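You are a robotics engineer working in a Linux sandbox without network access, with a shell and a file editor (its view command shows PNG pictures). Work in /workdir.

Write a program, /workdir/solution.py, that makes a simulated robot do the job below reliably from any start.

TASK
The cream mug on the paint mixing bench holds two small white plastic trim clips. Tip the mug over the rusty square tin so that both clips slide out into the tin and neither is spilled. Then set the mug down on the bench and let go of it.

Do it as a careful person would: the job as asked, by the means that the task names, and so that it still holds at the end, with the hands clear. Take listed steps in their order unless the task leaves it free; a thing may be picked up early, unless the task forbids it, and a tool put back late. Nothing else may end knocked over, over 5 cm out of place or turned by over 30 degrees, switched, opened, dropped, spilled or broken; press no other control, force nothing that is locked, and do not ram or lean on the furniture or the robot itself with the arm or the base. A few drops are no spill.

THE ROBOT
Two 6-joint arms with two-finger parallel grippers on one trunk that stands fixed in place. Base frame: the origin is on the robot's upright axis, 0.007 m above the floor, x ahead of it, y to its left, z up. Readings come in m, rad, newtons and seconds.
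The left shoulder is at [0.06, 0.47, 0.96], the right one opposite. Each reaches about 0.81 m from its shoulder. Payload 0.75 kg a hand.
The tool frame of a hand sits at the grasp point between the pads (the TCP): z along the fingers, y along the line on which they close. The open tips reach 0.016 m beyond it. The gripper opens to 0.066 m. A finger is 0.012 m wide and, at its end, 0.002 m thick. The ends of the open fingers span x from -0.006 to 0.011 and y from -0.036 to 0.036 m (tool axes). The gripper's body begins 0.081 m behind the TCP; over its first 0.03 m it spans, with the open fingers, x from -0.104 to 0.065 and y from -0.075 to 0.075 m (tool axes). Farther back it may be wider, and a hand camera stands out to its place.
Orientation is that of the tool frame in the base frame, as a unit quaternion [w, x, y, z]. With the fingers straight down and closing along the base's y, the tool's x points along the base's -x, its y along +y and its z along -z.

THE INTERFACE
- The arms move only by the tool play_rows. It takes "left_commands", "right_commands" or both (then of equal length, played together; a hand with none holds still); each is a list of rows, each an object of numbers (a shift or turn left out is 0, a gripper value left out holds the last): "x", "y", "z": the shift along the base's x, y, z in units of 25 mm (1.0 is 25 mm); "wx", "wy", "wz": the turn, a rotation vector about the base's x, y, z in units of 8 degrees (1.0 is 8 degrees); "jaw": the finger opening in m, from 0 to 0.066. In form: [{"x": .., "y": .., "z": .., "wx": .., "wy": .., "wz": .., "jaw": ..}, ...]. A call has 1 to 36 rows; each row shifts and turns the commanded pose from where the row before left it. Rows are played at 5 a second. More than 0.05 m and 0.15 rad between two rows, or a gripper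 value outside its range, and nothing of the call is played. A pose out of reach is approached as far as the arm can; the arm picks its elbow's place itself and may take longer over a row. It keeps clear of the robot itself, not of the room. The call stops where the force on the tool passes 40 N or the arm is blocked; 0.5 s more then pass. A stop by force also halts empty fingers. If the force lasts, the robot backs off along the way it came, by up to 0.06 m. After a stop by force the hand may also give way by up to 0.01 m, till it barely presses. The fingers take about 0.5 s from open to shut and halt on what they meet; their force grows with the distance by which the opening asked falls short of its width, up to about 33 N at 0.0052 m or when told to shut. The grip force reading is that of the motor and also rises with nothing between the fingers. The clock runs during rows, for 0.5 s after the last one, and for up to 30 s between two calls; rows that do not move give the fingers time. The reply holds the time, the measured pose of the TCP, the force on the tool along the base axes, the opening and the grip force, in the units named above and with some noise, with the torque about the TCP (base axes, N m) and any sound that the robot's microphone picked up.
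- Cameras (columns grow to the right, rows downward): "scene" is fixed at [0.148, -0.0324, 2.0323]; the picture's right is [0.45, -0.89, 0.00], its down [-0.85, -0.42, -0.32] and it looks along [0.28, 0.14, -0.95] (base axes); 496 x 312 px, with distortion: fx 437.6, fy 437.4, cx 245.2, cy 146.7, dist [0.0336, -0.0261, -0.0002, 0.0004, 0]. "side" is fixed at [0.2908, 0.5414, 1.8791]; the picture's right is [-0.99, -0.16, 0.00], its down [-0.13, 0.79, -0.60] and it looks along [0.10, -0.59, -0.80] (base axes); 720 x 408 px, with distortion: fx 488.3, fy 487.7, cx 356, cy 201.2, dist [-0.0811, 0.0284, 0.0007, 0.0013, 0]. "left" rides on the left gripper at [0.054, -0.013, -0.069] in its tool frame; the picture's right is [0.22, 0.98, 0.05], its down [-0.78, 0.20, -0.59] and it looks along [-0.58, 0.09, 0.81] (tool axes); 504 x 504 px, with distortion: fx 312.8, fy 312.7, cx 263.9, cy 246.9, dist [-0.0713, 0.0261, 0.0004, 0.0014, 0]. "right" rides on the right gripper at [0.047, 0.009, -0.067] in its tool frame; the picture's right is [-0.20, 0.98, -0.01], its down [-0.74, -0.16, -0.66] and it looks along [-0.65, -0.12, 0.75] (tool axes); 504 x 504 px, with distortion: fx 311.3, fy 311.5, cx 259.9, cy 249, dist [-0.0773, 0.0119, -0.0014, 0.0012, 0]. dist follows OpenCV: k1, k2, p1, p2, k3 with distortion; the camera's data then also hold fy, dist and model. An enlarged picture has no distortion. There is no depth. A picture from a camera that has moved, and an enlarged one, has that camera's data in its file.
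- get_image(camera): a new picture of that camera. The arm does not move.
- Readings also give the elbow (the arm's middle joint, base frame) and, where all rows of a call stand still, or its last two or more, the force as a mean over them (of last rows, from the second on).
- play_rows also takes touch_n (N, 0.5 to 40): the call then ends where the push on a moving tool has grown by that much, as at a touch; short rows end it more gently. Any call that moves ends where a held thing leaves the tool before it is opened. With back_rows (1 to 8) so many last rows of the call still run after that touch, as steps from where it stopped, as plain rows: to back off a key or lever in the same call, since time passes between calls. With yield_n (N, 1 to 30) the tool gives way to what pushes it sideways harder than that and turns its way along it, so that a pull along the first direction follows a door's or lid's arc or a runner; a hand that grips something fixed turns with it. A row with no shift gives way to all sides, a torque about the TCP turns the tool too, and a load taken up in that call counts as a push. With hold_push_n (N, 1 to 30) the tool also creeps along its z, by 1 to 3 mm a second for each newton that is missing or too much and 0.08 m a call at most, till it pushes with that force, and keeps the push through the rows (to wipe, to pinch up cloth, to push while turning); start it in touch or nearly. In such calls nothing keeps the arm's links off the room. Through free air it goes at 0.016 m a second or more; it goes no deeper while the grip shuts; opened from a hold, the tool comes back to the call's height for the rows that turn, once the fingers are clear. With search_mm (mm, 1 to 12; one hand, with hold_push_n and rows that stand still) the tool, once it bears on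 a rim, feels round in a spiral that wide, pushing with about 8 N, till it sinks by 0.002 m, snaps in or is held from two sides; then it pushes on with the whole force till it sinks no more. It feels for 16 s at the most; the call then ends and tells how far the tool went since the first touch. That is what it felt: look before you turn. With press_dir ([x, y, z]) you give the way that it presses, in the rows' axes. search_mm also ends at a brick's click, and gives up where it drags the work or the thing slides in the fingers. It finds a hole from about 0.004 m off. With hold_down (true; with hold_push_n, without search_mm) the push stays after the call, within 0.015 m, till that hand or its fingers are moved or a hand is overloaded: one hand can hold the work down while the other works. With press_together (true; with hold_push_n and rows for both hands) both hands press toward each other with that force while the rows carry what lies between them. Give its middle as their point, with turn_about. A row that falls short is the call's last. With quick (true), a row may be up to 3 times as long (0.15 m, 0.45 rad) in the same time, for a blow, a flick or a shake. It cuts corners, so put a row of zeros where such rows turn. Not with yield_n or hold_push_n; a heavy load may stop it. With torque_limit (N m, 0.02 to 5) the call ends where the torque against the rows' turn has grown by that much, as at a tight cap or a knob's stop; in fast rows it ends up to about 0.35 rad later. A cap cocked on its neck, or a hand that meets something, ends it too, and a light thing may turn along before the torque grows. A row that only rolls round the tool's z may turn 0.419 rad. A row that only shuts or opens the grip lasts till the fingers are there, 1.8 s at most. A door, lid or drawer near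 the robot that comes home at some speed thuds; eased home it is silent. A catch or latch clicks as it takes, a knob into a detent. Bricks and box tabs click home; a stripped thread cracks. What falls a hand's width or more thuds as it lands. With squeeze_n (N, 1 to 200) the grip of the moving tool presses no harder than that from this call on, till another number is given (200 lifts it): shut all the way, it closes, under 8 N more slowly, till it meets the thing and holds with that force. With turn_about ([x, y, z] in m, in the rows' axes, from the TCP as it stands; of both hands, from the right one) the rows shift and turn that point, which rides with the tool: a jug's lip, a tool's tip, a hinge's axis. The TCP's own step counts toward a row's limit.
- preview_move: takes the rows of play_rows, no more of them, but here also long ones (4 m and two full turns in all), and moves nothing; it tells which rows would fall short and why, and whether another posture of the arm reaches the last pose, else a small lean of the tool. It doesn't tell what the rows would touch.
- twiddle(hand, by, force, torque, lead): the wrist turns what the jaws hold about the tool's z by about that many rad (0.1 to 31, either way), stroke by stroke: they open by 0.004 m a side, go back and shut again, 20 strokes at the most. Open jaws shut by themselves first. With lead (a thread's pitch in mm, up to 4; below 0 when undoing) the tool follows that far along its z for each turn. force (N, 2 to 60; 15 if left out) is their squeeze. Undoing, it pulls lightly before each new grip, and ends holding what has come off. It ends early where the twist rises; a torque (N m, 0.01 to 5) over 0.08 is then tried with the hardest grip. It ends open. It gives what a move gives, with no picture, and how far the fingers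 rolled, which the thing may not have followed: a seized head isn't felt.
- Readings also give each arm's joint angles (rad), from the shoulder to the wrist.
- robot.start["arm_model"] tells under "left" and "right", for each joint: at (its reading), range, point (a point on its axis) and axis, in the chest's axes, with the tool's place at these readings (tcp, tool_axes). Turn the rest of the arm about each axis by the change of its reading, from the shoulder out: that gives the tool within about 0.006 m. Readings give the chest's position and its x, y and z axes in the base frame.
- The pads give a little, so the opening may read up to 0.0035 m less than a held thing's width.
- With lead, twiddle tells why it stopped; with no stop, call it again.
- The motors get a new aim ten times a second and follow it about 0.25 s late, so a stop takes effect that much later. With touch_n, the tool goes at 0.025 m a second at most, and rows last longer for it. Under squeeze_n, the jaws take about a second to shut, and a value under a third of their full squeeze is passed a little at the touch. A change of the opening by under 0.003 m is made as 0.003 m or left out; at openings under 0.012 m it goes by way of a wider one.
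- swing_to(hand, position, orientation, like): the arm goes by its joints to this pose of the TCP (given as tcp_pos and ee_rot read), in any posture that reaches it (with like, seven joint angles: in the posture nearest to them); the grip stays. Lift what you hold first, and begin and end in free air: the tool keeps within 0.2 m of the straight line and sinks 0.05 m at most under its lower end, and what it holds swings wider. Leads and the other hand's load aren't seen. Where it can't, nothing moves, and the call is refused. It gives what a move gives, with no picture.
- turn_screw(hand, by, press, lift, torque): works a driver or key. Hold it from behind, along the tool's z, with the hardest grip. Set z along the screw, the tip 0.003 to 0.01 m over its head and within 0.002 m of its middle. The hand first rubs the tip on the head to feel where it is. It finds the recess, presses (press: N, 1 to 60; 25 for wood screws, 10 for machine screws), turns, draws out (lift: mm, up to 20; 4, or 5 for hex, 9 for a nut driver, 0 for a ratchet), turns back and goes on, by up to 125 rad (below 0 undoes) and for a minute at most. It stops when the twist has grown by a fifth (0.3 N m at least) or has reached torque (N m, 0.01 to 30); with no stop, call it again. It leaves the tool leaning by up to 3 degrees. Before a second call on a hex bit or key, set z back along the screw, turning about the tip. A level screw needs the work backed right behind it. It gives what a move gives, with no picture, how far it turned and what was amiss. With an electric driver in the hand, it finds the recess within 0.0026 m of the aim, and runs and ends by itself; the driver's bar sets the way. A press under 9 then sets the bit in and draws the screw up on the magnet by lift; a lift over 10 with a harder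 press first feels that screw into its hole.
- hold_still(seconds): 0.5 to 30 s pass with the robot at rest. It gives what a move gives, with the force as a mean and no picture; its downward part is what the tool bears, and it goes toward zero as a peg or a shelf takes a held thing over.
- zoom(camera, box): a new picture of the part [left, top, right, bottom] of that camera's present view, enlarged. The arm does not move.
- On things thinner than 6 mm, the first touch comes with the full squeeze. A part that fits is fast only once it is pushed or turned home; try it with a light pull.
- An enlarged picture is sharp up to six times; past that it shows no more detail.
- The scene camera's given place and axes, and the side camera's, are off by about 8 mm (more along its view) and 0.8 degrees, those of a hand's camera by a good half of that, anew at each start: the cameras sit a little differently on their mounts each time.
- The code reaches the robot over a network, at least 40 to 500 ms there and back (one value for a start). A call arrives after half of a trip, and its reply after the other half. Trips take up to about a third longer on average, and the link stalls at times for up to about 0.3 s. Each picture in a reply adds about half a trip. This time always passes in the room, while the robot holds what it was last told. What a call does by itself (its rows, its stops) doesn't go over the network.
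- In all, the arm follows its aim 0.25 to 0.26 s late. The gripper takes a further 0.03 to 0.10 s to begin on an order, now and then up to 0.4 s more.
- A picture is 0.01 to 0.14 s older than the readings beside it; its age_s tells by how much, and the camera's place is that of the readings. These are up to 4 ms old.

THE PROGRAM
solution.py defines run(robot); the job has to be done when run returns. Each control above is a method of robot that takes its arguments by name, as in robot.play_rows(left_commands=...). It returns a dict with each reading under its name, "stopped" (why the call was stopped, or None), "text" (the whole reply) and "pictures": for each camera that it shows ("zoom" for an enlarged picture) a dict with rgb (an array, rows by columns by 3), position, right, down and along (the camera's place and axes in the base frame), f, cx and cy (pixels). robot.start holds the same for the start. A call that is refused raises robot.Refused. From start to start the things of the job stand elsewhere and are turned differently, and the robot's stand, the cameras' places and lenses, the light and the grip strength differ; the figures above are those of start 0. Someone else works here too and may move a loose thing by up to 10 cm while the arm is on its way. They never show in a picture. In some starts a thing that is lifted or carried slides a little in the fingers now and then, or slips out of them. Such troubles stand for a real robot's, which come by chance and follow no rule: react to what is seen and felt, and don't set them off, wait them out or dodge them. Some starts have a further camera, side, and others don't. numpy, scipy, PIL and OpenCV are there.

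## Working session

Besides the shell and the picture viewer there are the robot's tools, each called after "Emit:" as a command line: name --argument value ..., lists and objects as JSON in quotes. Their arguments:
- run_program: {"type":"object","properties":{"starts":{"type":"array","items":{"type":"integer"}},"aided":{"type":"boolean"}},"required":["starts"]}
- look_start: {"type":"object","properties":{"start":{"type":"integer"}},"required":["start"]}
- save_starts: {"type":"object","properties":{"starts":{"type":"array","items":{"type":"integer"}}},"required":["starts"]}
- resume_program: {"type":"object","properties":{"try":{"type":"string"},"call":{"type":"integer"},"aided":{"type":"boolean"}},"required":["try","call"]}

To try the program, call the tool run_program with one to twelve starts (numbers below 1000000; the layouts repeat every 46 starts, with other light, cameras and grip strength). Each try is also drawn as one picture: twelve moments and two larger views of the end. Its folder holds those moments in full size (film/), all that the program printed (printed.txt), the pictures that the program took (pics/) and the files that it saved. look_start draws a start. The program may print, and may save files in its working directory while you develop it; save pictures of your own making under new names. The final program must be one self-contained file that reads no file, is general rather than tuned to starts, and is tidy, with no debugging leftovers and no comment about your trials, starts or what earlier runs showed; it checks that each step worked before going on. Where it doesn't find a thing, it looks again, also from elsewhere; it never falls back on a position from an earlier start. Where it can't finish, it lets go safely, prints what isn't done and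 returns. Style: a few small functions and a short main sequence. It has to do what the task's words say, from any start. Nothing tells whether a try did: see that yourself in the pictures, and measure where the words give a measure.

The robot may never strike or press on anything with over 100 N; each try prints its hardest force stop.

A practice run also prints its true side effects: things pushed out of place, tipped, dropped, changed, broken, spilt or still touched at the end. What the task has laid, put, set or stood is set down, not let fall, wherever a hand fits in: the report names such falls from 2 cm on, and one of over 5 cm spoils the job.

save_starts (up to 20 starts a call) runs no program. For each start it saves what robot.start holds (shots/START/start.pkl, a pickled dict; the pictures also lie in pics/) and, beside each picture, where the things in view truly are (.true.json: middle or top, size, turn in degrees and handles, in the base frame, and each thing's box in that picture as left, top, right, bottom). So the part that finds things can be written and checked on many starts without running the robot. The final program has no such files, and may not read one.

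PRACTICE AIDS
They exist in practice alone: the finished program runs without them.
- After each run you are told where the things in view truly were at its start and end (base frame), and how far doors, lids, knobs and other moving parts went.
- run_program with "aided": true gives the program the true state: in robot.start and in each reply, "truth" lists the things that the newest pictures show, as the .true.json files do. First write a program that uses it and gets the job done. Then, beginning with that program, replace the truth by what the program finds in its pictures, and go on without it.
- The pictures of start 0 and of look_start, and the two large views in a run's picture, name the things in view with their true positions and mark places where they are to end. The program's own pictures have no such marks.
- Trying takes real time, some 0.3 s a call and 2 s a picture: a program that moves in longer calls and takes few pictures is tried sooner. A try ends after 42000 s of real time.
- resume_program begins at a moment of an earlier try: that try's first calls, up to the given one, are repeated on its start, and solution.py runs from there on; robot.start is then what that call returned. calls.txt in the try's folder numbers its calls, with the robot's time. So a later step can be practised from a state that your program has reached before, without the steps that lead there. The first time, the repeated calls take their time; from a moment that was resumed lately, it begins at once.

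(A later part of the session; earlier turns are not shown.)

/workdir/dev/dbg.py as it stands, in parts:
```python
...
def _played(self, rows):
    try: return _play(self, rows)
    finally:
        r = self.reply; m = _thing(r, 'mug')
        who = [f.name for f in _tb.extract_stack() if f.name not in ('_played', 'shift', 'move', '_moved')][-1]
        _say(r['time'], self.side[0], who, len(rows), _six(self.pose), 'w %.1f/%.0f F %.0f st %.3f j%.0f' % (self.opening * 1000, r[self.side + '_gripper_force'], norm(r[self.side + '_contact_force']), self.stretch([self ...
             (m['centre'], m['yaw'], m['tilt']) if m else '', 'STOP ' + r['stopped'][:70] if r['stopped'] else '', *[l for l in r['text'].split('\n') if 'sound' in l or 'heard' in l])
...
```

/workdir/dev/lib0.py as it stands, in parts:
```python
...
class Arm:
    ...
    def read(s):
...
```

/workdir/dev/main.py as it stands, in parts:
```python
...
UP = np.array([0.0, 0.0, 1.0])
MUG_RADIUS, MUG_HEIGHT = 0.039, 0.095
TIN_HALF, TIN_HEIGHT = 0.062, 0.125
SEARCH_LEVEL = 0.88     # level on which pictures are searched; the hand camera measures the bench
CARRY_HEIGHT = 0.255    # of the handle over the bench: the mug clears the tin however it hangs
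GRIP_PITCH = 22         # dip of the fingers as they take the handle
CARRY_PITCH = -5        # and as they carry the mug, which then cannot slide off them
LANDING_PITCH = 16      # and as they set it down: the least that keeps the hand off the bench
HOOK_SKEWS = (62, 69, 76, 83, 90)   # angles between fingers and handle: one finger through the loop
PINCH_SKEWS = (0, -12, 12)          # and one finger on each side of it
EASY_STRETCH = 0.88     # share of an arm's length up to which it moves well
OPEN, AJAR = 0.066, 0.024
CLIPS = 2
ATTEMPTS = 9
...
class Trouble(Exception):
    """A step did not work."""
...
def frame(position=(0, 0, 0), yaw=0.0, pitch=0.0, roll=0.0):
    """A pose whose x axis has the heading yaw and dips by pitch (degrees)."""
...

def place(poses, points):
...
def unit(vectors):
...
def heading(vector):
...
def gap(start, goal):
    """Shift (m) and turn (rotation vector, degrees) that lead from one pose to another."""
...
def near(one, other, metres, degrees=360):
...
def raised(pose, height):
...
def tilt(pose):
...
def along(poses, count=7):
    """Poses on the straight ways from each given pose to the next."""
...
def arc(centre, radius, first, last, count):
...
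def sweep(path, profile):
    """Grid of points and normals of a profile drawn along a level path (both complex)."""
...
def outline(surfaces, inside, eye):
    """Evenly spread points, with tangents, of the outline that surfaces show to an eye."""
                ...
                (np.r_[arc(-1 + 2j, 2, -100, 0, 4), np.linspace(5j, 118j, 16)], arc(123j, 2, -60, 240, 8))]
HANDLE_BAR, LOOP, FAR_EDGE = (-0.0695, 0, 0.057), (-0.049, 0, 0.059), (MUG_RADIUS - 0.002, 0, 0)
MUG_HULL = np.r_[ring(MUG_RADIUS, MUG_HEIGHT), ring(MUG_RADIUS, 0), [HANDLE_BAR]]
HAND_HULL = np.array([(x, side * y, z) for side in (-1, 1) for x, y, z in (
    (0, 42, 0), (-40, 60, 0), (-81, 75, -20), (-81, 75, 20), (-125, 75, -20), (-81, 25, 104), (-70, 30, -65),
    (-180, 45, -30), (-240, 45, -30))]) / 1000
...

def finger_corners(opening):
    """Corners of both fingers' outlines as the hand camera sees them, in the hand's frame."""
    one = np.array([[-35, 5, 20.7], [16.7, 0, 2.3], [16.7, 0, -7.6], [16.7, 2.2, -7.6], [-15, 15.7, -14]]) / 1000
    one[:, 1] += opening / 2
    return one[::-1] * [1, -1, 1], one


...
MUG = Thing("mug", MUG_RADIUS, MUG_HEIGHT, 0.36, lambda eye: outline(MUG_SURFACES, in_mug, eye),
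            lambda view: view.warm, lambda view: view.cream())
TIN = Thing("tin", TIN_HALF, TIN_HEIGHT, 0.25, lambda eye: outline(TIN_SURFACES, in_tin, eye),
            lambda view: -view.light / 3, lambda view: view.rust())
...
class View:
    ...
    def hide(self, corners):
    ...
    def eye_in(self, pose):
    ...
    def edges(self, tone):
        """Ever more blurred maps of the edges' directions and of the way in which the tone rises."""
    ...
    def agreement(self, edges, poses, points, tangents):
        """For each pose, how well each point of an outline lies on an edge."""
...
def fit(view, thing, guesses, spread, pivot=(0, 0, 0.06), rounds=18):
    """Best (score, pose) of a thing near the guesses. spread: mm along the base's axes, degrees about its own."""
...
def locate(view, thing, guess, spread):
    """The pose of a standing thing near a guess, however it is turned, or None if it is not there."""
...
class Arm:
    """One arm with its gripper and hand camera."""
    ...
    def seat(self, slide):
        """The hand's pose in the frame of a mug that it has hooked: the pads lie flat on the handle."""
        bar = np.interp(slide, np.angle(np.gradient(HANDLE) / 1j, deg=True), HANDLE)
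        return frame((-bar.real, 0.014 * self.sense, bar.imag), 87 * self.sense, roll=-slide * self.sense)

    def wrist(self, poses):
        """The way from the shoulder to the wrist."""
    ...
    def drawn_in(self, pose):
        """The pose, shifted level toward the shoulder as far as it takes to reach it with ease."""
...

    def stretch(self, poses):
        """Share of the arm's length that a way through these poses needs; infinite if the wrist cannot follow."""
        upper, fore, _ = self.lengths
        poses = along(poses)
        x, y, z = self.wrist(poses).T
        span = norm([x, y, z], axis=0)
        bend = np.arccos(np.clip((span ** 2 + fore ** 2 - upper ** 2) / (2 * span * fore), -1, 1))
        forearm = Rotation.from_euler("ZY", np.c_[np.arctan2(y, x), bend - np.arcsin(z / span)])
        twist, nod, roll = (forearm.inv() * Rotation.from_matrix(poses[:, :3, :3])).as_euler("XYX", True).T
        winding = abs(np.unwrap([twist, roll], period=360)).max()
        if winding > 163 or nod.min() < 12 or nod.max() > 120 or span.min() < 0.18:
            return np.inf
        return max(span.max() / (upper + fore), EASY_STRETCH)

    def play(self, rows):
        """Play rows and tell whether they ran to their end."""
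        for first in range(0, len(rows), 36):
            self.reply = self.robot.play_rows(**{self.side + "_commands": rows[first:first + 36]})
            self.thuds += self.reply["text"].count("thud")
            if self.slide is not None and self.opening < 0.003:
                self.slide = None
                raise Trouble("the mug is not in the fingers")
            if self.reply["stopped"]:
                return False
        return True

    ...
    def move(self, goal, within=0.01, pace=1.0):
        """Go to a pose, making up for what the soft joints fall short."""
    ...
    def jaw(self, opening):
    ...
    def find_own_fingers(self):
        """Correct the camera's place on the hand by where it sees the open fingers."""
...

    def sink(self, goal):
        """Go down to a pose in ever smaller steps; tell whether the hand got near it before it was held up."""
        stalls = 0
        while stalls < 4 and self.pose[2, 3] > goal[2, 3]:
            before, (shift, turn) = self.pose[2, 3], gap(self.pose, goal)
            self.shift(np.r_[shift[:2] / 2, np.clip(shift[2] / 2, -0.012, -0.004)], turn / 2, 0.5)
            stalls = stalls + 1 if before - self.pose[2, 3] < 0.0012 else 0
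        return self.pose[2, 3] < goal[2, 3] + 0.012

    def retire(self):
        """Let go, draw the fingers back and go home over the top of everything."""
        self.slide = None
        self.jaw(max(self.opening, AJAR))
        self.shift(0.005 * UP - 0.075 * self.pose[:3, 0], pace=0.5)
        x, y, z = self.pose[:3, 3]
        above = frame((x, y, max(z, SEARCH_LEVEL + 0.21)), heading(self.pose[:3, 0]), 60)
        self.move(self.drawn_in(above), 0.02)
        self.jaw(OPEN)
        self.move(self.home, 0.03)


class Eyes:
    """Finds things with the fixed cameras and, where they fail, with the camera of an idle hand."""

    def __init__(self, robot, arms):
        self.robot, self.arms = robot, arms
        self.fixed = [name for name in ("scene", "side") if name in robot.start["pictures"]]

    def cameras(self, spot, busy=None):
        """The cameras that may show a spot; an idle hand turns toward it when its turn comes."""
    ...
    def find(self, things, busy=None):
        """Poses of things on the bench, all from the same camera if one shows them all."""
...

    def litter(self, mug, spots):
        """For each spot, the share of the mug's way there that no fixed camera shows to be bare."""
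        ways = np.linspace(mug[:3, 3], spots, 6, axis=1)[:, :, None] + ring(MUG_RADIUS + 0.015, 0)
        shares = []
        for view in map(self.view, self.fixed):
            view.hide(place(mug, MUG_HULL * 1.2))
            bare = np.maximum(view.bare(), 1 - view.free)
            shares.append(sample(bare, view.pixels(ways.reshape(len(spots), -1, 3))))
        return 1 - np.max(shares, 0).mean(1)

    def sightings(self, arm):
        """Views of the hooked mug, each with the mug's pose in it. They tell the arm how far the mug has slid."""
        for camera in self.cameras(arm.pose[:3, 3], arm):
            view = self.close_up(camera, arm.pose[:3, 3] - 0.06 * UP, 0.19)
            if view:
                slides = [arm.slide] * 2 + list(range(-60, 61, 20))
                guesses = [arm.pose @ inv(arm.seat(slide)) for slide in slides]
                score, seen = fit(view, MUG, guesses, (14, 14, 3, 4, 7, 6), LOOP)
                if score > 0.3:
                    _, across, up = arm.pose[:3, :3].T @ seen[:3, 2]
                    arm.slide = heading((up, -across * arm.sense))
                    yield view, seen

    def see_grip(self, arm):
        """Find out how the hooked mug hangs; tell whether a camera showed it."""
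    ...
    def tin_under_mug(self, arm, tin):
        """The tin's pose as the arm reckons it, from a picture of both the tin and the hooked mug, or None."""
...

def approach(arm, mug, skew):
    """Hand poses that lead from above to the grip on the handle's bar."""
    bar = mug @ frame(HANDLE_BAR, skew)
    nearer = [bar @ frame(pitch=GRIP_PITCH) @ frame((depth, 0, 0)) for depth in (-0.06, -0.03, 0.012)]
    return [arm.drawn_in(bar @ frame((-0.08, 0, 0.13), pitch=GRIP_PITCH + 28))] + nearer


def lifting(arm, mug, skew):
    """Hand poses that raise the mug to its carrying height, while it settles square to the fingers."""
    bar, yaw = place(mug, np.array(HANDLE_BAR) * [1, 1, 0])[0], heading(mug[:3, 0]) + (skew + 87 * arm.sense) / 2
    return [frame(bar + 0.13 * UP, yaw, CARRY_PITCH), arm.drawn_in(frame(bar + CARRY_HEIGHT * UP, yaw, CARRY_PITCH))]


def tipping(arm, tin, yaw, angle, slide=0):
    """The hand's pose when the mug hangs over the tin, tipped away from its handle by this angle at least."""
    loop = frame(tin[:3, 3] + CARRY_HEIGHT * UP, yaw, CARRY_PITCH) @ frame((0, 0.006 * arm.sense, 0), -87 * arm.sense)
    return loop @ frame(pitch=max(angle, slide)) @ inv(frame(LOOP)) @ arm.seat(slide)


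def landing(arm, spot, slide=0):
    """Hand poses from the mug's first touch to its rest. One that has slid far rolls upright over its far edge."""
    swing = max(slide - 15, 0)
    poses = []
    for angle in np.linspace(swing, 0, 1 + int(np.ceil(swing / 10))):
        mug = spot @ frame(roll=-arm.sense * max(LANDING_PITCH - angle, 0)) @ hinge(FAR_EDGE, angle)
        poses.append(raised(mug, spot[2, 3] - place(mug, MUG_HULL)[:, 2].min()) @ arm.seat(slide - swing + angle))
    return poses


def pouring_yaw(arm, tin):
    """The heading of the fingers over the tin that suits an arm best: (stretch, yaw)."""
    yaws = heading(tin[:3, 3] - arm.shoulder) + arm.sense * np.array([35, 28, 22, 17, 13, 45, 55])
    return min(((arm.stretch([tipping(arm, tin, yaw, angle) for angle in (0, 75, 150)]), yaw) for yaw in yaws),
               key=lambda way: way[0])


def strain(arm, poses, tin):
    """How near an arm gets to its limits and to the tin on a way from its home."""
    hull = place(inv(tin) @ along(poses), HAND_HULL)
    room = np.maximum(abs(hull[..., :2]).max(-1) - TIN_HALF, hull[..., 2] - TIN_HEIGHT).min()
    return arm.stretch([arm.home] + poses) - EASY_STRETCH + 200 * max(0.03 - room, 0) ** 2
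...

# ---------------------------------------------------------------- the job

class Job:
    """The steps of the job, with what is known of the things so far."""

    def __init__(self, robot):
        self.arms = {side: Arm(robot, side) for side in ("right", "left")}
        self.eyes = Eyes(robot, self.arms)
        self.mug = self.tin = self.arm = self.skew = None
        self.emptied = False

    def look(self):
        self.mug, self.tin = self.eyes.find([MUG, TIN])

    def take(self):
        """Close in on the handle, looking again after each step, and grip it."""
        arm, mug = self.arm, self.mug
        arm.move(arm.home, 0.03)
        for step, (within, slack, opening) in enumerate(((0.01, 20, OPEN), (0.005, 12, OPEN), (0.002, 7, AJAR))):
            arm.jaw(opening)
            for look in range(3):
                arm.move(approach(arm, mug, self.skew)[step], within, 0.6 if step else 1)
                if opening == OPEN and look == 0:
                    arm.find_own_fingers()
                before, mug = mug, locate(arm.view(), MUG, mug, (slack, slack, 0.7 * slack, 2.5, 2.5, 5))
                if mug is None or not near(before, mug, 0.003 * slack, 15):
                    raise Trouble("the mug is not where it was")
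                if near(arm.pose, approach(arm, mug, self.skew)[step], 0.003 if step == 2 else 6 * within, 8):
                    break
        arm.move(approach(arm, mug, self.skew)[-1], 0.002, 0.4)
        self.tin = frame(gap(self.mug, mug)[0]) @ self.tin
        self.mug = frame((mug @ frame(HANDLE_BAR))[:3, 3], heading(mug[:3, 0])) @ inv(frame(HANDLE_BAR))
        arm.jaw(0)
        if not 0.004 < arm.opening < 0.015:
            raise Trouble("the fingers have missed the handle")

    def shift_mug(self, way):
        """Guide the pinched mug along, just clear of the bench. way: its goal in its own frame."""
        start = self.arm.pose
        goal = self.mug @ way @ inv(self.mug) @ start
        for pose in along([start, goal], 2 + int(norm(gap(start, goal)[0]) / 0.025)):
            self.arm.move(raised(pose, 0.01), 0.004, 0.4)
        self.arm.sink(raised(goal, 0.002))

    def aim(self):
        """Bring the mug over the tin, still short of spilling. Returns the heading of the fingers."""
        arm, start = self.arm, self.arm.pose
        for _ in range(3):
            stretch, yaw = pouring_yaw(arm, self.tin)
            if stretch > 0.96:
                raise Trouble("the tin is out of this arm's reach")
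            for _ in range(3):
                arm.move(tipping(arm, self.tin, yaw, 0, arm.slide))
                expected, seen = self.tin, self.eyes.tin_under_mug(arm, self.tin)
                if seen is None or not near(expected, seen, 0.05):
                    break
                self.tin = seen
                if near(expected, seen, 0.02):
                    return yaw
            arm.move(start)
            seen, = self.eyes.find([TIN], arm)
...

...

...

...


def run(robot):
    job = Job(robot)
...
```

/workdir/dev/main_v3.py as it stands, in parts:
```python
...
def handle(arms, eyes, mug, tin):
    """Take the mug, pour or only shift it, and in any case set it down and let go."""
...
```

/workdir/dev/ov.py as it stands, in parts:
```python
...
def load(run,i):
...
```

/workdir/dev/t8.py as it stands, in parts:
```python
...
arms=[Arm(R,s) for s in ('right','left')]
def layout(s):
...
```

```bash
cd /workdir && cp dev/main.py dev/main_v5.py && python3 - <<'E'
s=open('dev/main.py').read()
def sub(a,b,new):
    global s
    i=s.index(a); j=s.index(b,i); s=s[:i]+new+s[j:]
def rep(a,b):
    global s
    assert s.count(a)==1,(a,s.count(a)); s=s.replace(a,b)
rep("OPEN, AJAR = 0.066, 0.024\n","SAG = 14                # angle by which the mug's weight turns it in the fingers\nOPEN, AJAR = 0.066, 0.024\n")
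rep("LANDING_PITCH = 16 ","LANDING_PITCH = 18 ")
rep("TIN_HALF, TIN_HEIGHT = 0.062, 0.125\n","TIN_HALF, TIN_HEIGHT = 0.062, 0.125\nCUP_RADIUS = 0.045\n")
rep("(-0.0695, 0, 0.057), (-0.049, 0, 0.059), (MUG_RADIUS - 0.002, 0, 0)","(-0.0695, 0, 0.058), (-0.049, 0, 0.059)")
rep("HANDLE_BAR, LOOP, FAR_EDGE =","HANDLE_BAR, LOOP =")
sub("    def stretch(self","    def play(",'''    def effort(self, poses, least_nod=12):
        """How far beyond an easy stretch a way through these poses takes the arm; infinite if it cannot follow.

        The wrist is bent upward. It must neither wind up nor come near straight, where its joints would spin.
        """
        upper, fore, _ = self.lengths
        poses = along(poses)
        x, y, z = self.wrist(poses).T
        span = norm([x, y, z], axis=0)
        bend = np.arccos(np.clip((span ** 2 + fore ** 2 - upper ** 2) / (2 * span * fore), -1, 1))
        forearm = Rotation.from_euler("ZY", np.c_[np.arctan2(y, x), bend - np.arcsin(z / span)])
        twist, nod, roll = (forearm.inv() * Rotation.from_matrix(poses[:, :3, :3])).as_euler("XYX", True).T
        winding = abs(np.unwrap(np.mod([twist, roll], 360) - 180, period=360)).max()
        if winding > 160 or nod.min() < least_nod or nod.max() > 98 or span.min() < 0.18:
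            return np.inf
        return max(span.max() / (upper + fore) - EASY_STRETCH, 0) + 0.2 / nod.min()

    def swing(self, goal, nod):
        """Go through free air to a pose, with the wrist bent up (nod -1) or down (1)."""
        tool = Rotation.from_matrix((goal @ frame(pitch=90))[:3, :3])
        like = np.array(self.robot.start[self.side + "_joint angles"]) * [1, 1, 1, 1, 0, nod, 0]
        self.reply = self.robot.swing_to(hand=self.side, position=goal[:3, 3].tolist(),
                                         orientation=np.roll(tool.as_quat(), 1).tolist(), like=like.tolist())

''')
sub("    def sink(self","class Eyes",'''    def sink(self, goal):
        """Go down toward a pose till the bench takes the load; tell whether it did so near that pose."""
        stalls, rest = 0, self.pose[2, 3] - goal[2, 3]
        while stalls < (2 if rest < 0.012 else 4) and rest > -0.018:
            shift, turn = gap(self.pose, goal)
            self.shift(np.r_[shift[:2] / 2, -np.clip(rest / 2, 0.004, 0.012)], turn / 2 * (rest > 0.015), 0.5)
            before, rest = rest, self.pose[2, 3] - goal[2, 3]
            stalls = stalls + 1 if before - rest < 0.0015 else 0
        return rest < 0.016

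    def retire(self):
        """Let go, draw the fingers back and go home over the top of everything."""
        self.slide = None
        self.jaw(max(self.opening, AJAR))
        if self.pose[2, 3] < SEARCH_LEVEL + CARRY_HEIGHT - 0.03:
            self.shift(-0.07 * self.pose[:3, 0], pace=0.4)
            x, y, _ = self.pose[:3, 3]
            over = frame((x, y, SEARCH_LEVEL + CARRY_HEIGHT), heading(self.pose[:3, 0]), CARRY_PITCH)
            self.move(self.drawn_in(over), 0.02)
        self.swing(self.home, 1)
        self.jaw(OPEN)


''')
sub("def approach(","# ---------------------------------------------------------------- the job",'''def approach(arm, mug, skew):
    """Hand poses that lead from over the mug down to the grip on its handle."""
    bar = mug @ frame(HANDLE_BAR, skew)
    high = [bar @ frame((-0.1, 0, 0.2), pitch=CARRY_PITCH), bar @ frame((-0.1, 0, 0.1), pitch=GRIP_PITCH + 20)]
    low = [bar @ frame(pitch=GRIP_PITCH) @ frame((depth, 0, 0)) for depth in (-0.08, -0.04, -0.022, 0.012)]
    return [arm.drawn_in(pose) for pose in high] + low


def lifting(arm, mug, skew):
    """Hand poses that raise the mug to its carrying height, while it settles square to the fingers."""
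    bar, yaw = place(mug, np.array(HANDLE_BAR) * [1, 1, 0])[0], heading(mug[:3, 0]) + (skew + 90 * arm.sense) / 2
    return [frame(bar + 0.13 * UP, yaw, CARRY_PITCH), arm.drawn_in(frame(bar + CARRY_HEIGHT * UP, yaw, CARRY_PITCH))]


def tipping(arm, tin, yaw, angle, slide=SAG):
    """The hand's pose when the mug hangs over the tin, tipped away from its handle by this angle at least."""
    loop = frame(tin[:3, 3] + CARRY_HEIGHT * UP, yaw, CARRY_PITCH) @ frame((0, 0.01 * arm.sense, 0), -90 * arm.sense)
    return loop @ frame(pitch=max(angle, slide)) @ inv(frame(LOOP)) @ arm.seat(slide)


def landing(arm, spot, slide=SAG):
    """The hand's pose when the hooked mug, leaning with the fingers, touches down on a spot."""
    mug = spot @ frame(roll=-arm.sense * LANDING_PITCH)
    return raised(mug, spot[2, 3] - place(mug, MUG_HULL)[:, 2].min()) @ arm.seat(slide)


class Planner:
    """Chooses arms and ways that keep within reach and clear of the tin and the mixing cups."""

    def __init__(self, arms, tin, cups):
        self.arms, self.tin, self.cups = arms, tin, cups

    def room(self, points):
        """The least distance of points from the tin and the cups."""
        local = place(inv(self.tin), points)
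        beside = abs(local[..., :2]).max(-1) - TIN_HALF
        for cup in self.cups:
            beside = np.minimum(beside, norm((points - cup)[..., :2], axis=-1) - CUP_RADIUS)
        return np.maximum(beside, local[..., 2] - TIN_HEIGHT).min()

    def strain(self, arm, poses):
        """How near an arm gets to its limits and to other things on a way down to the mug."""
        return arm.effort(poses, 18) + 200 * max(0.03 - self.room(place(along(poses), HAND_HULL)), 0) ** 2

    def pouring(self, arm, start):
        """The best heading of the fingers over the tin, coming from a pose: (effort, yaw)."""
        yaws = heading(self.tin[:3, 3] - arm.shoulder) - arm.sense * np.array([-8, 0, 8, 16, 24, 32])
        return min((arm.effort([start] + [tipping(arm, self.tin, yaw, angle) for angle in (0, 80, 160)]), yaw)
                   for yaw in yaws)

    def hooking(self, arm, mug, skew):
        """The strain of hooking the mug and pouring."""
        poses = approach(arm, mug, skew) + lifting(arm, mug, skew)
        strain = self.strain(arm, poses) + abs(abs(skew) - 69) / 2000
        return strain if strain > 1 else strain + self.pouring(arm, poses[-1])[0]

    def shifting(self, arm, mug, skew, spot):
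        """The strain of pinching the handle and shifting the mug to a spot."""
        squeeze = max(0.025 - self.room(place(along([mug, spot])[3:], MUG_HULL)), 0)
        poses = approach(arm, mug, skew) + approach(arm, spot, skew)[::-1]
        return self.strain(arm, poses) + abs(skew) / 2000 + 200 * squeeze ** 2

    def best(self, rating, mug, skews, *more):
        """The arm and skew with the least strain: (strain, arm, skew)."""
        grips = [(arm, arm.sense * skew) for arm in self.arms.values() for skew in skews]
        return min(((rating(arm, mug, skew, *more), arm, skew) for arm, skew in grips), key=lambda way: way[0])

    def plan(self, mug, litter):
        """(arm, skew, spot). Where no arm gets at both things well, the mug is first shifted to a better spot."""
        best = (*self.best(self.hooking, mug, HOOK_SKEWS), None)
        if best[0] > 0.07:
            points = place(mug, np.mgrid[-0.09:0.01:0.03, -0.15:0.22:0.03, 0:1].reshape(3, -1).T)
            tolls = 0.03 + 0.1 * norm(points - mug[:3, 3], axis=1) + litter(mug, points)
            for index, turn in product(np.argsort(tolls), (0, -15, 15, -30, 30, 45)):
                if tolls[index] + 0.03 < best[0]:
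                    spot = frame(points[index], heading(mug[:3, 0]) + turn)
                    shifting, arm, skew = self.best(self.shifting, mug, PINCH_SKEWS, spot)
                    total = tolls[index] + shifting + self.best(self.hooking, spot, HOOK_SKEWS)[0]
                    if total < best[0]:
                        best = total, arm, skew, spot
        if best[0] > 0.3:
            raise Trouble("the mug or the tin is out of reach")
        return best[1:]

    def landing_spot(self, arm, mug):
        """Where and how turned the arm can best stand the mug: where it stood, unless the tin has come too close."""
        def rating(spot):
            skew = 90 * arm.sense
            down = lifting(arm, spot, skew)[::-1] + [landing(arm, spot), approach(arm, spot, skew)[2]]
            return min(self.strain(arm, down), 9) + min(arm.effort([arm.pose, down[0]], 0), 9)

        away = gap(self.tin, mug)[0] * [1, 1, 0]
        point = mug[:3, 3] + unit(away) * max(0.145 - norm(away), 0)
        return min((frame(point, arm.sense * yaw) for yaw in range(-70, 30, 5)), key=rating)


''')
sub("    def litter(self","    def sightings",'''    def cups(self, mug):
        """The places of see-through mixing cups beside the mug."""
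        spots = place(mug, np.mgrid[-0.15:0.05:0.003, -0.26:-0.085:0.003, 0:1].reshape(3, -1).T)
        poses = np.array([frame(spot) for spot in spots])
        cups = []
        for view in map(self.view, self.fixed):
            view.hide(place(mug, MUG_HULL * 1.2))
            shape = outline(CUP_SURFACES, in_cup, view.eye_in(poses.mean(0)))
            scores = view.agreement(view.edges(0 * view.light)[0], poses, *shape).mean(1)
            if scores.max() > 0.24:
                cups.append(spots[scores.argmax()])
        return cups

'''+s[s.index("    def litter(self"):s.index("    def sightings")])
rep("HANDLE_BAR, LOOP =",'''CUP_WALL = np.r_[arc(-12 + 2j, 2, -100, -10, 4), np.linspace(-9.5 + 8j, -1 + 104j, 20), arc(-1 + 109j, 1, -30, 200, 6)]
CUP_SURFACES = [sweep(arc(0, CUP_RADIUS, 0, 360, 49), CUP_WALL / 1000)]
HANDLE_BAR, LOOP =''')
rep("def finger_corners",'''def in_cup(points):
    x, y, z = np.moveaxis(points, -1, 0)
    return (np.hypot(x, y) < 0.032 + 0.08 * z) & (abs(z - 0.055) < 0.051)


def finger_corners''')
rep("87 * self.sense","92 * self.sense")
sub("class Job:","def run(robot)",'''class Job:
    """The steps of the job, with what is known of the things so far."""

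    def __init__(self, robot):
        self.arms = {side: Arm(robot, side) for side in ("right", "left")}
        self.eyes = Eyes(robot, self.arms)
        self.mug = self.tin = self.cups = self.arm = self.skew = None
        self.emptied = False

    @property
    def planner(self):
        return Planner(self.arms, self.tin, self.cups)

    def look(self):
        self.mug, self.tin = self.eyes.find([MUG, TIN])
        self.cups = self.eyes.cups(self.mug)

    def look_at_tin(self):
        seen, = self.eyes.find([TIN], self.arm)
        self.tin = raised(seen, self.tin[2, 3] - seen[2, 3])

    def close_in(self):
        """Bring the fingertips before the handle, looking again after each step. Returns the mug's pose."""
        arm, mug = self.arm, self.mug
        for step, within, slack in (1, 0.01, 20), (2, 0.005, 14):
            for _ in range(2):
                arm.move(approach(arm, mug, self.skew)[step], within, 0.7)
                arm.find_own_fingers()
                before, mug = mug, locate(arm.view(), MUG, mug, (slack, slack, 0.7 * slack, 2.5, 2.5, 5))
                if mug is None or not near(before, mug, 0.06, 25):
                    raise Trouble("the mug is not where it was")
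                if near(before, mug, 0.015, 8):
                    break
        arm.jaw(AJAR)
        arm.move(approach(arm, mug, self.skew)[3], 0.003, 0.5)
        score, mug = fit(arm.view(), MUG, [mug] * 3, (4, 4, 4, 0, 0, 0))
        if score < MUG.least_score:
            raise Trouble("the handle is not before the fingers")
        return mug

    def take(self):
        """Go down to the handle, unless the tin has been put in the way, and grip it."""
        arm, way = self.arm, approach(self.arm, self.mug, self.skew)
        arm.swing(way[0], -1)
        arm.move(way[1])
        strain = self.planner.strain(arm, way)
        self.look_at_tin()
        if self.planner.strain(arm, way) > strain + 0.15:
            raise Trouble("the tin is in the way")
        mug = self.close_in()
        for pose in approach(arm, mug, self.skew)[4:]:
            arm.move(pose, 0.002, 0.3)
        self.tin = frame(gap(self.mug, mug)[0]) @ self.tin
        self.mug = frame((mug @ frame(HANDLE_BAR))[:3, 3], heading(mug[:3, 0])) @ inv(frame(HANDLE_BAR))
        arm.jaw(0)
        if not 0.004 < arm.opening < 0.015:
            raise Trouble("the fingers have missed the handle")

    def shift_mug(self, way):
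        """Guide the pinched mug along, just clear of the bench. way: its goal in its own frame."""
        start = self.arm.pose
        goal = self.mug @ way @ inv(self.mug) @ start
        for pose in along([start, goal], 2 + int(norm(gap(start, goal)[0]) / 0.025)):
            self.arm.move(raised(pose, 0.012), 0.004, 0.4)
        self.arm.move(raised(goal, 0.002), 0.004, 0.4)

    def aim(self):
        """Bring the mug over the tin, still short of spilling. Returns the heading of the fingers."""
        arm, start = self.arm, lifting(self.arm, self.mug, self.skew)[-1]
        for _ in range(3):
            effort, yaw = self.planner.pouring(arm, start)
            if effort > 0.1:
                raise Trouble("the tin is out of this arm's reach")
            for _ in range(3):
                arm.move(tipping(arm, self.tin, yaw, 0, arm.slide))
                expected, seen = self.tin, self.eyes.tin_under_mug(arm, self.tin)
                if seen is None or not near(expected, seen, 0.05):
                    break
                self.tin = seen
                if near(expected, seen, 0.02):
                    return yaw
            arm.move(start)
            self.look_at_tin()
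        raise Trouble("no camera shows the tin under the mug")

    def pour(self):
        """Lift the mug and tip it slowly over the tin, again and farther if need be, till both clips have landed."""
        arm = self.arm
        arm.slide, arm.thuds = SAG, 0
        for pose in lifting(arm, self.mug, self.skew):
            arm.move(pose, pace=0.6)
        for steepest in 140, 155, 165, 165:
            yaw = self.aim()
            for angle in 85, 110, 125, steepest:
                arm.move(tipping(arm, self.tin, yaw, angle, arm.slide), 0.008, 0.7)
            arm.play([{}] * 6)
            self.eyes.see_grip(arm)
            self.emptied = tilt(arm.mug) > (125 if arm.thuds >= CLIPS else 155)
            for angle in 70, 0:
                arm.move(tipping(arm, self.tin, yaw, angle, arm.slide), 0.015)
            if self.emptied:
                return
        raise Trouble("a clip stays in the mug")

    def land(self):
        """Lower the mug onto the bench; tell whether it is seen to rest there nearly upright."""
        arm = self.arm
        spot = self.planner.landing_spot(arm, self.mug)
        low, high = lifting(arm, spot, 90 * arm.sense)
        arm.move(raised(arm.pose, high[2, 3] - arm.pose[2, 3]), 0.02)
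        arm.move(high, 0.015)
        arm.move(low, pace=0.6)
        self.eyes.see_grip(arm)
        landed = arm.sink(landing(arm, spot, arm.slide))
        self.eyes.see_grip(arm)
        return landed and tilt(arm.mug) < 32

    def set_down(self):
        for _ in range(4):
            try:
                if self.arm.slide is None or self.land():
                    return
            except Trouble as trouble:
                print("Trouble:", trouble)
        self.arm.sink(raised(self.arm.pose, self.mug[2, 3] + LOOP[2] - self.arm.pose[2, 3]))

    def handle_mug(self):
        """Take the mug, pour or only shift it, and whatever happens set it down and let go."""
        self.arm, self.skew, spot = self.planner.plan(self.mug, self.eyes.litter)
        way = None if spot is None else inv(self.mug) @ spot
        try:
            self.take()
            if way is None:
                self.pour()
            else:
                self.shift_mug(way)
        finally:
            self.set_down()
            self.arm.retire()


''')
open('dev/main.py','w').write(s)
d=open('dev/dbg.py').read().replace("st %.3f j%.0f'","e%.3f j%s'").replace("self.stretch([self.pose]*2), np.degrees(r[self.side + '_joint angles'][-1])","self.effort([self.pose]*2), ','.join('%.0f' % v for v in np.degrees(r[self.side + '_joint angles'][-3:]))")
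open('dev/dbg.py','w').write(d)
E
cat > dev/t11.py <<'E'
import sys; sys.path.insert(0,'dev')
from t8 import *
from multiprocessing import Pool
A={a.side:a for a in arms}
def one(s):
    L=layout(s)
    if not L: return ''
    class Rb:
        start=pickle.load(open(f'shots/{s}/start.pkl','rb'))
        def get_image(camera): return Rb.start
    mug,tin,th=L; t=time.time(); o='%2d'%(s%46); E=Eyes(Rb,A); cups=E.cups(mug); P=Planner(A,tin,cups); o+=str([c[:2].round(2).tolist() for c in cups] or '')
    for a in arms:
        c,_,sk=Planner({0:a},tin,cups).best(P.hooking,mug,HOOK_SKEWS); o+=' %s %.3f %3d|'%(a.side[0],c,sk)
    try:
        a,sk,spot=P.plan(mug,E.litter); o+=' %s skew %d'%(a.side,sk)
        if spot is not None:
            o+=' %.3f'%P.shifting(a,mug,sk,spot)
            c,a,sk=P.best(P.hooking,spot,HOOK_SKEWS); o+=' spot %s turn %.0f lit %.3f tin %.3f then %s %d %.3f'%(np.round(gap(mug,spot)[0][:2],2),gap(mug,spot)[1][2],E.litter(mug,spot[None,:3,3])[0],norm(gap(spot,tin)[0]),a.side,sk,c); mug=spot
        e,y=P.pouring(a,lifting(a,mug,sk)[-1]); o+=' pour %.3f off %.0f'%(e,y-heading(tin[:3,3]-a.shoulder))
        class B(Arm): pose=tipping(a,tin,y,0)
        b=B(R,a.side); ls=P.landing_spot(b,mug); o+=' land turn %.0f %.3f'%(gap(mug,ls)[1][2],P.strain(a,lifting(a,ls,90*a.sense)[::-1]+[landing(a,ls),approach(a,ls,90*a.sense)[2]]))
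    except Trouble as e: o+=str(e)
    return o+' %.1fs'%(time.time()-t)
if __name__=='__main__':
    for o in Pool(2).map(one,range(20) if len(sys.argv)<2 else sorted(int(x.split('/')[1]) for x in glob.glob('shots/*'))[20:]): print(o)
E
python3 dev/t11.py
```

```text
 0 r 0.151  76| l 1.026 -76| right skew 0 0.018 spot [-0.06  0.01] turn 45 lit 0.000 tin 0.154 then left -69 0.011 pour 0.005 off 16 land turn 31 0.005 1.9s
 1 r 0.014  62| l inf -62| right skew 62 pour 0.007 off -24 land turn -11 0.002 0.3s
 2 r inf  62| l 0.089 -62| left skew -12 0.013 spot [0. 0.] turn 15 lit 0.000 tin 0.338 then left -69 0.014 pour 0.006 off 0 land turn 20 0.011 0.5s
 3[[0.69, -0.24]] r 0.285  62| l 1.375 -90| right skew 0 0.025 spot [-0.06 -0.02] turn 0 lit 0.000 tin 0.162 then right 69 0.038 pour 0.035 off 0 land turn -12 0.003 7.7s

 5 r 0.017  76| l 1.065 -83| right skew 76 pour 0.006 off -32 land turn 32 0.003 0.3s
 6 r 0.177  69| l 0.692 -83| right skew 0 0.007 spot [-0.06  0.03] turn 30 lit 0.000 tin 0.247 then left -69 0.020 pour 0.010 off 0 land turn 23 0.067 2.8s
 7 r 0.011  69| l 0.548 -83| right skew 69 pour 0.007 off -32 land turn 11 0.003 0.3s
 8 r 0.243  69| l 0.454 -62| right skew 0 0.004 spot [-0.03  0.  ] turn 15 lit 0.000 tin 0.236 then left -76 0.022 pour 0.008 off 0 land turn 9 0.063 0.7s
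 9 r 0.020  76| l 1.002 -69| right skew 76 pour 0.008 off -16 land turn 36 0.003 0.3s
10 r 0.015  69| l 0.986 -90| right skew 69 pour 0.010 off -8 land turn 17 0.003 0.3s
11 r 0.013  69| l 0.440 -76| right skew 69 pour 0.006 off -32 land turn -63 0.005 0.3s
12 r 0.266  62| l 0.017 -69| left skew -69 pour 0.007 off 0 land turn 15 0.046 0.3s
13 r inf  62| l 0.412 -62| right skew 12 0.011 spot [-0.06  0.  ] turn -0 lit 0.000 tin 0.205 then left -69 0.014 pour 0.007 off 24 land turn 16 0.006 2.2s
14 r 0.014  69| l 0.698 -69| right skew 69 pour 0.007 off -16 land turn 28 0.002 0.3s
15[[0.66, -0.25]] r 1.105  76| l 0.302 -76| right skew 0 0.010 spot [-0.1   0.07] turn -15 lit 0.000 tin 0.261 then left -62 0.022 pour 0.008 off 0 land turn 20 0.069 7.9s
16 r 0.080  69| l 1.082 -76| right skew 69 pour 0.071 off -8 land turn 9 0.003 4.8s
17 r 0.022  69| l 0.588 -90| right skew 69 pour 0.018 off 0 land turn 15 0.002 0.3s
18 r 0.011  69| l 1.106 -83| right skew 69 pour 0.007 off -24 land turn 9 0.003 0.3s
19 r 0.178  76| l 0.995 -62| right skew 12 0.013 spot [-0.06 -0.02] turn 30 lit 0.000 tin 0.168 then left -62 0.017 pour 0.006 off 0 land turn 46 0.005 2.6s
```

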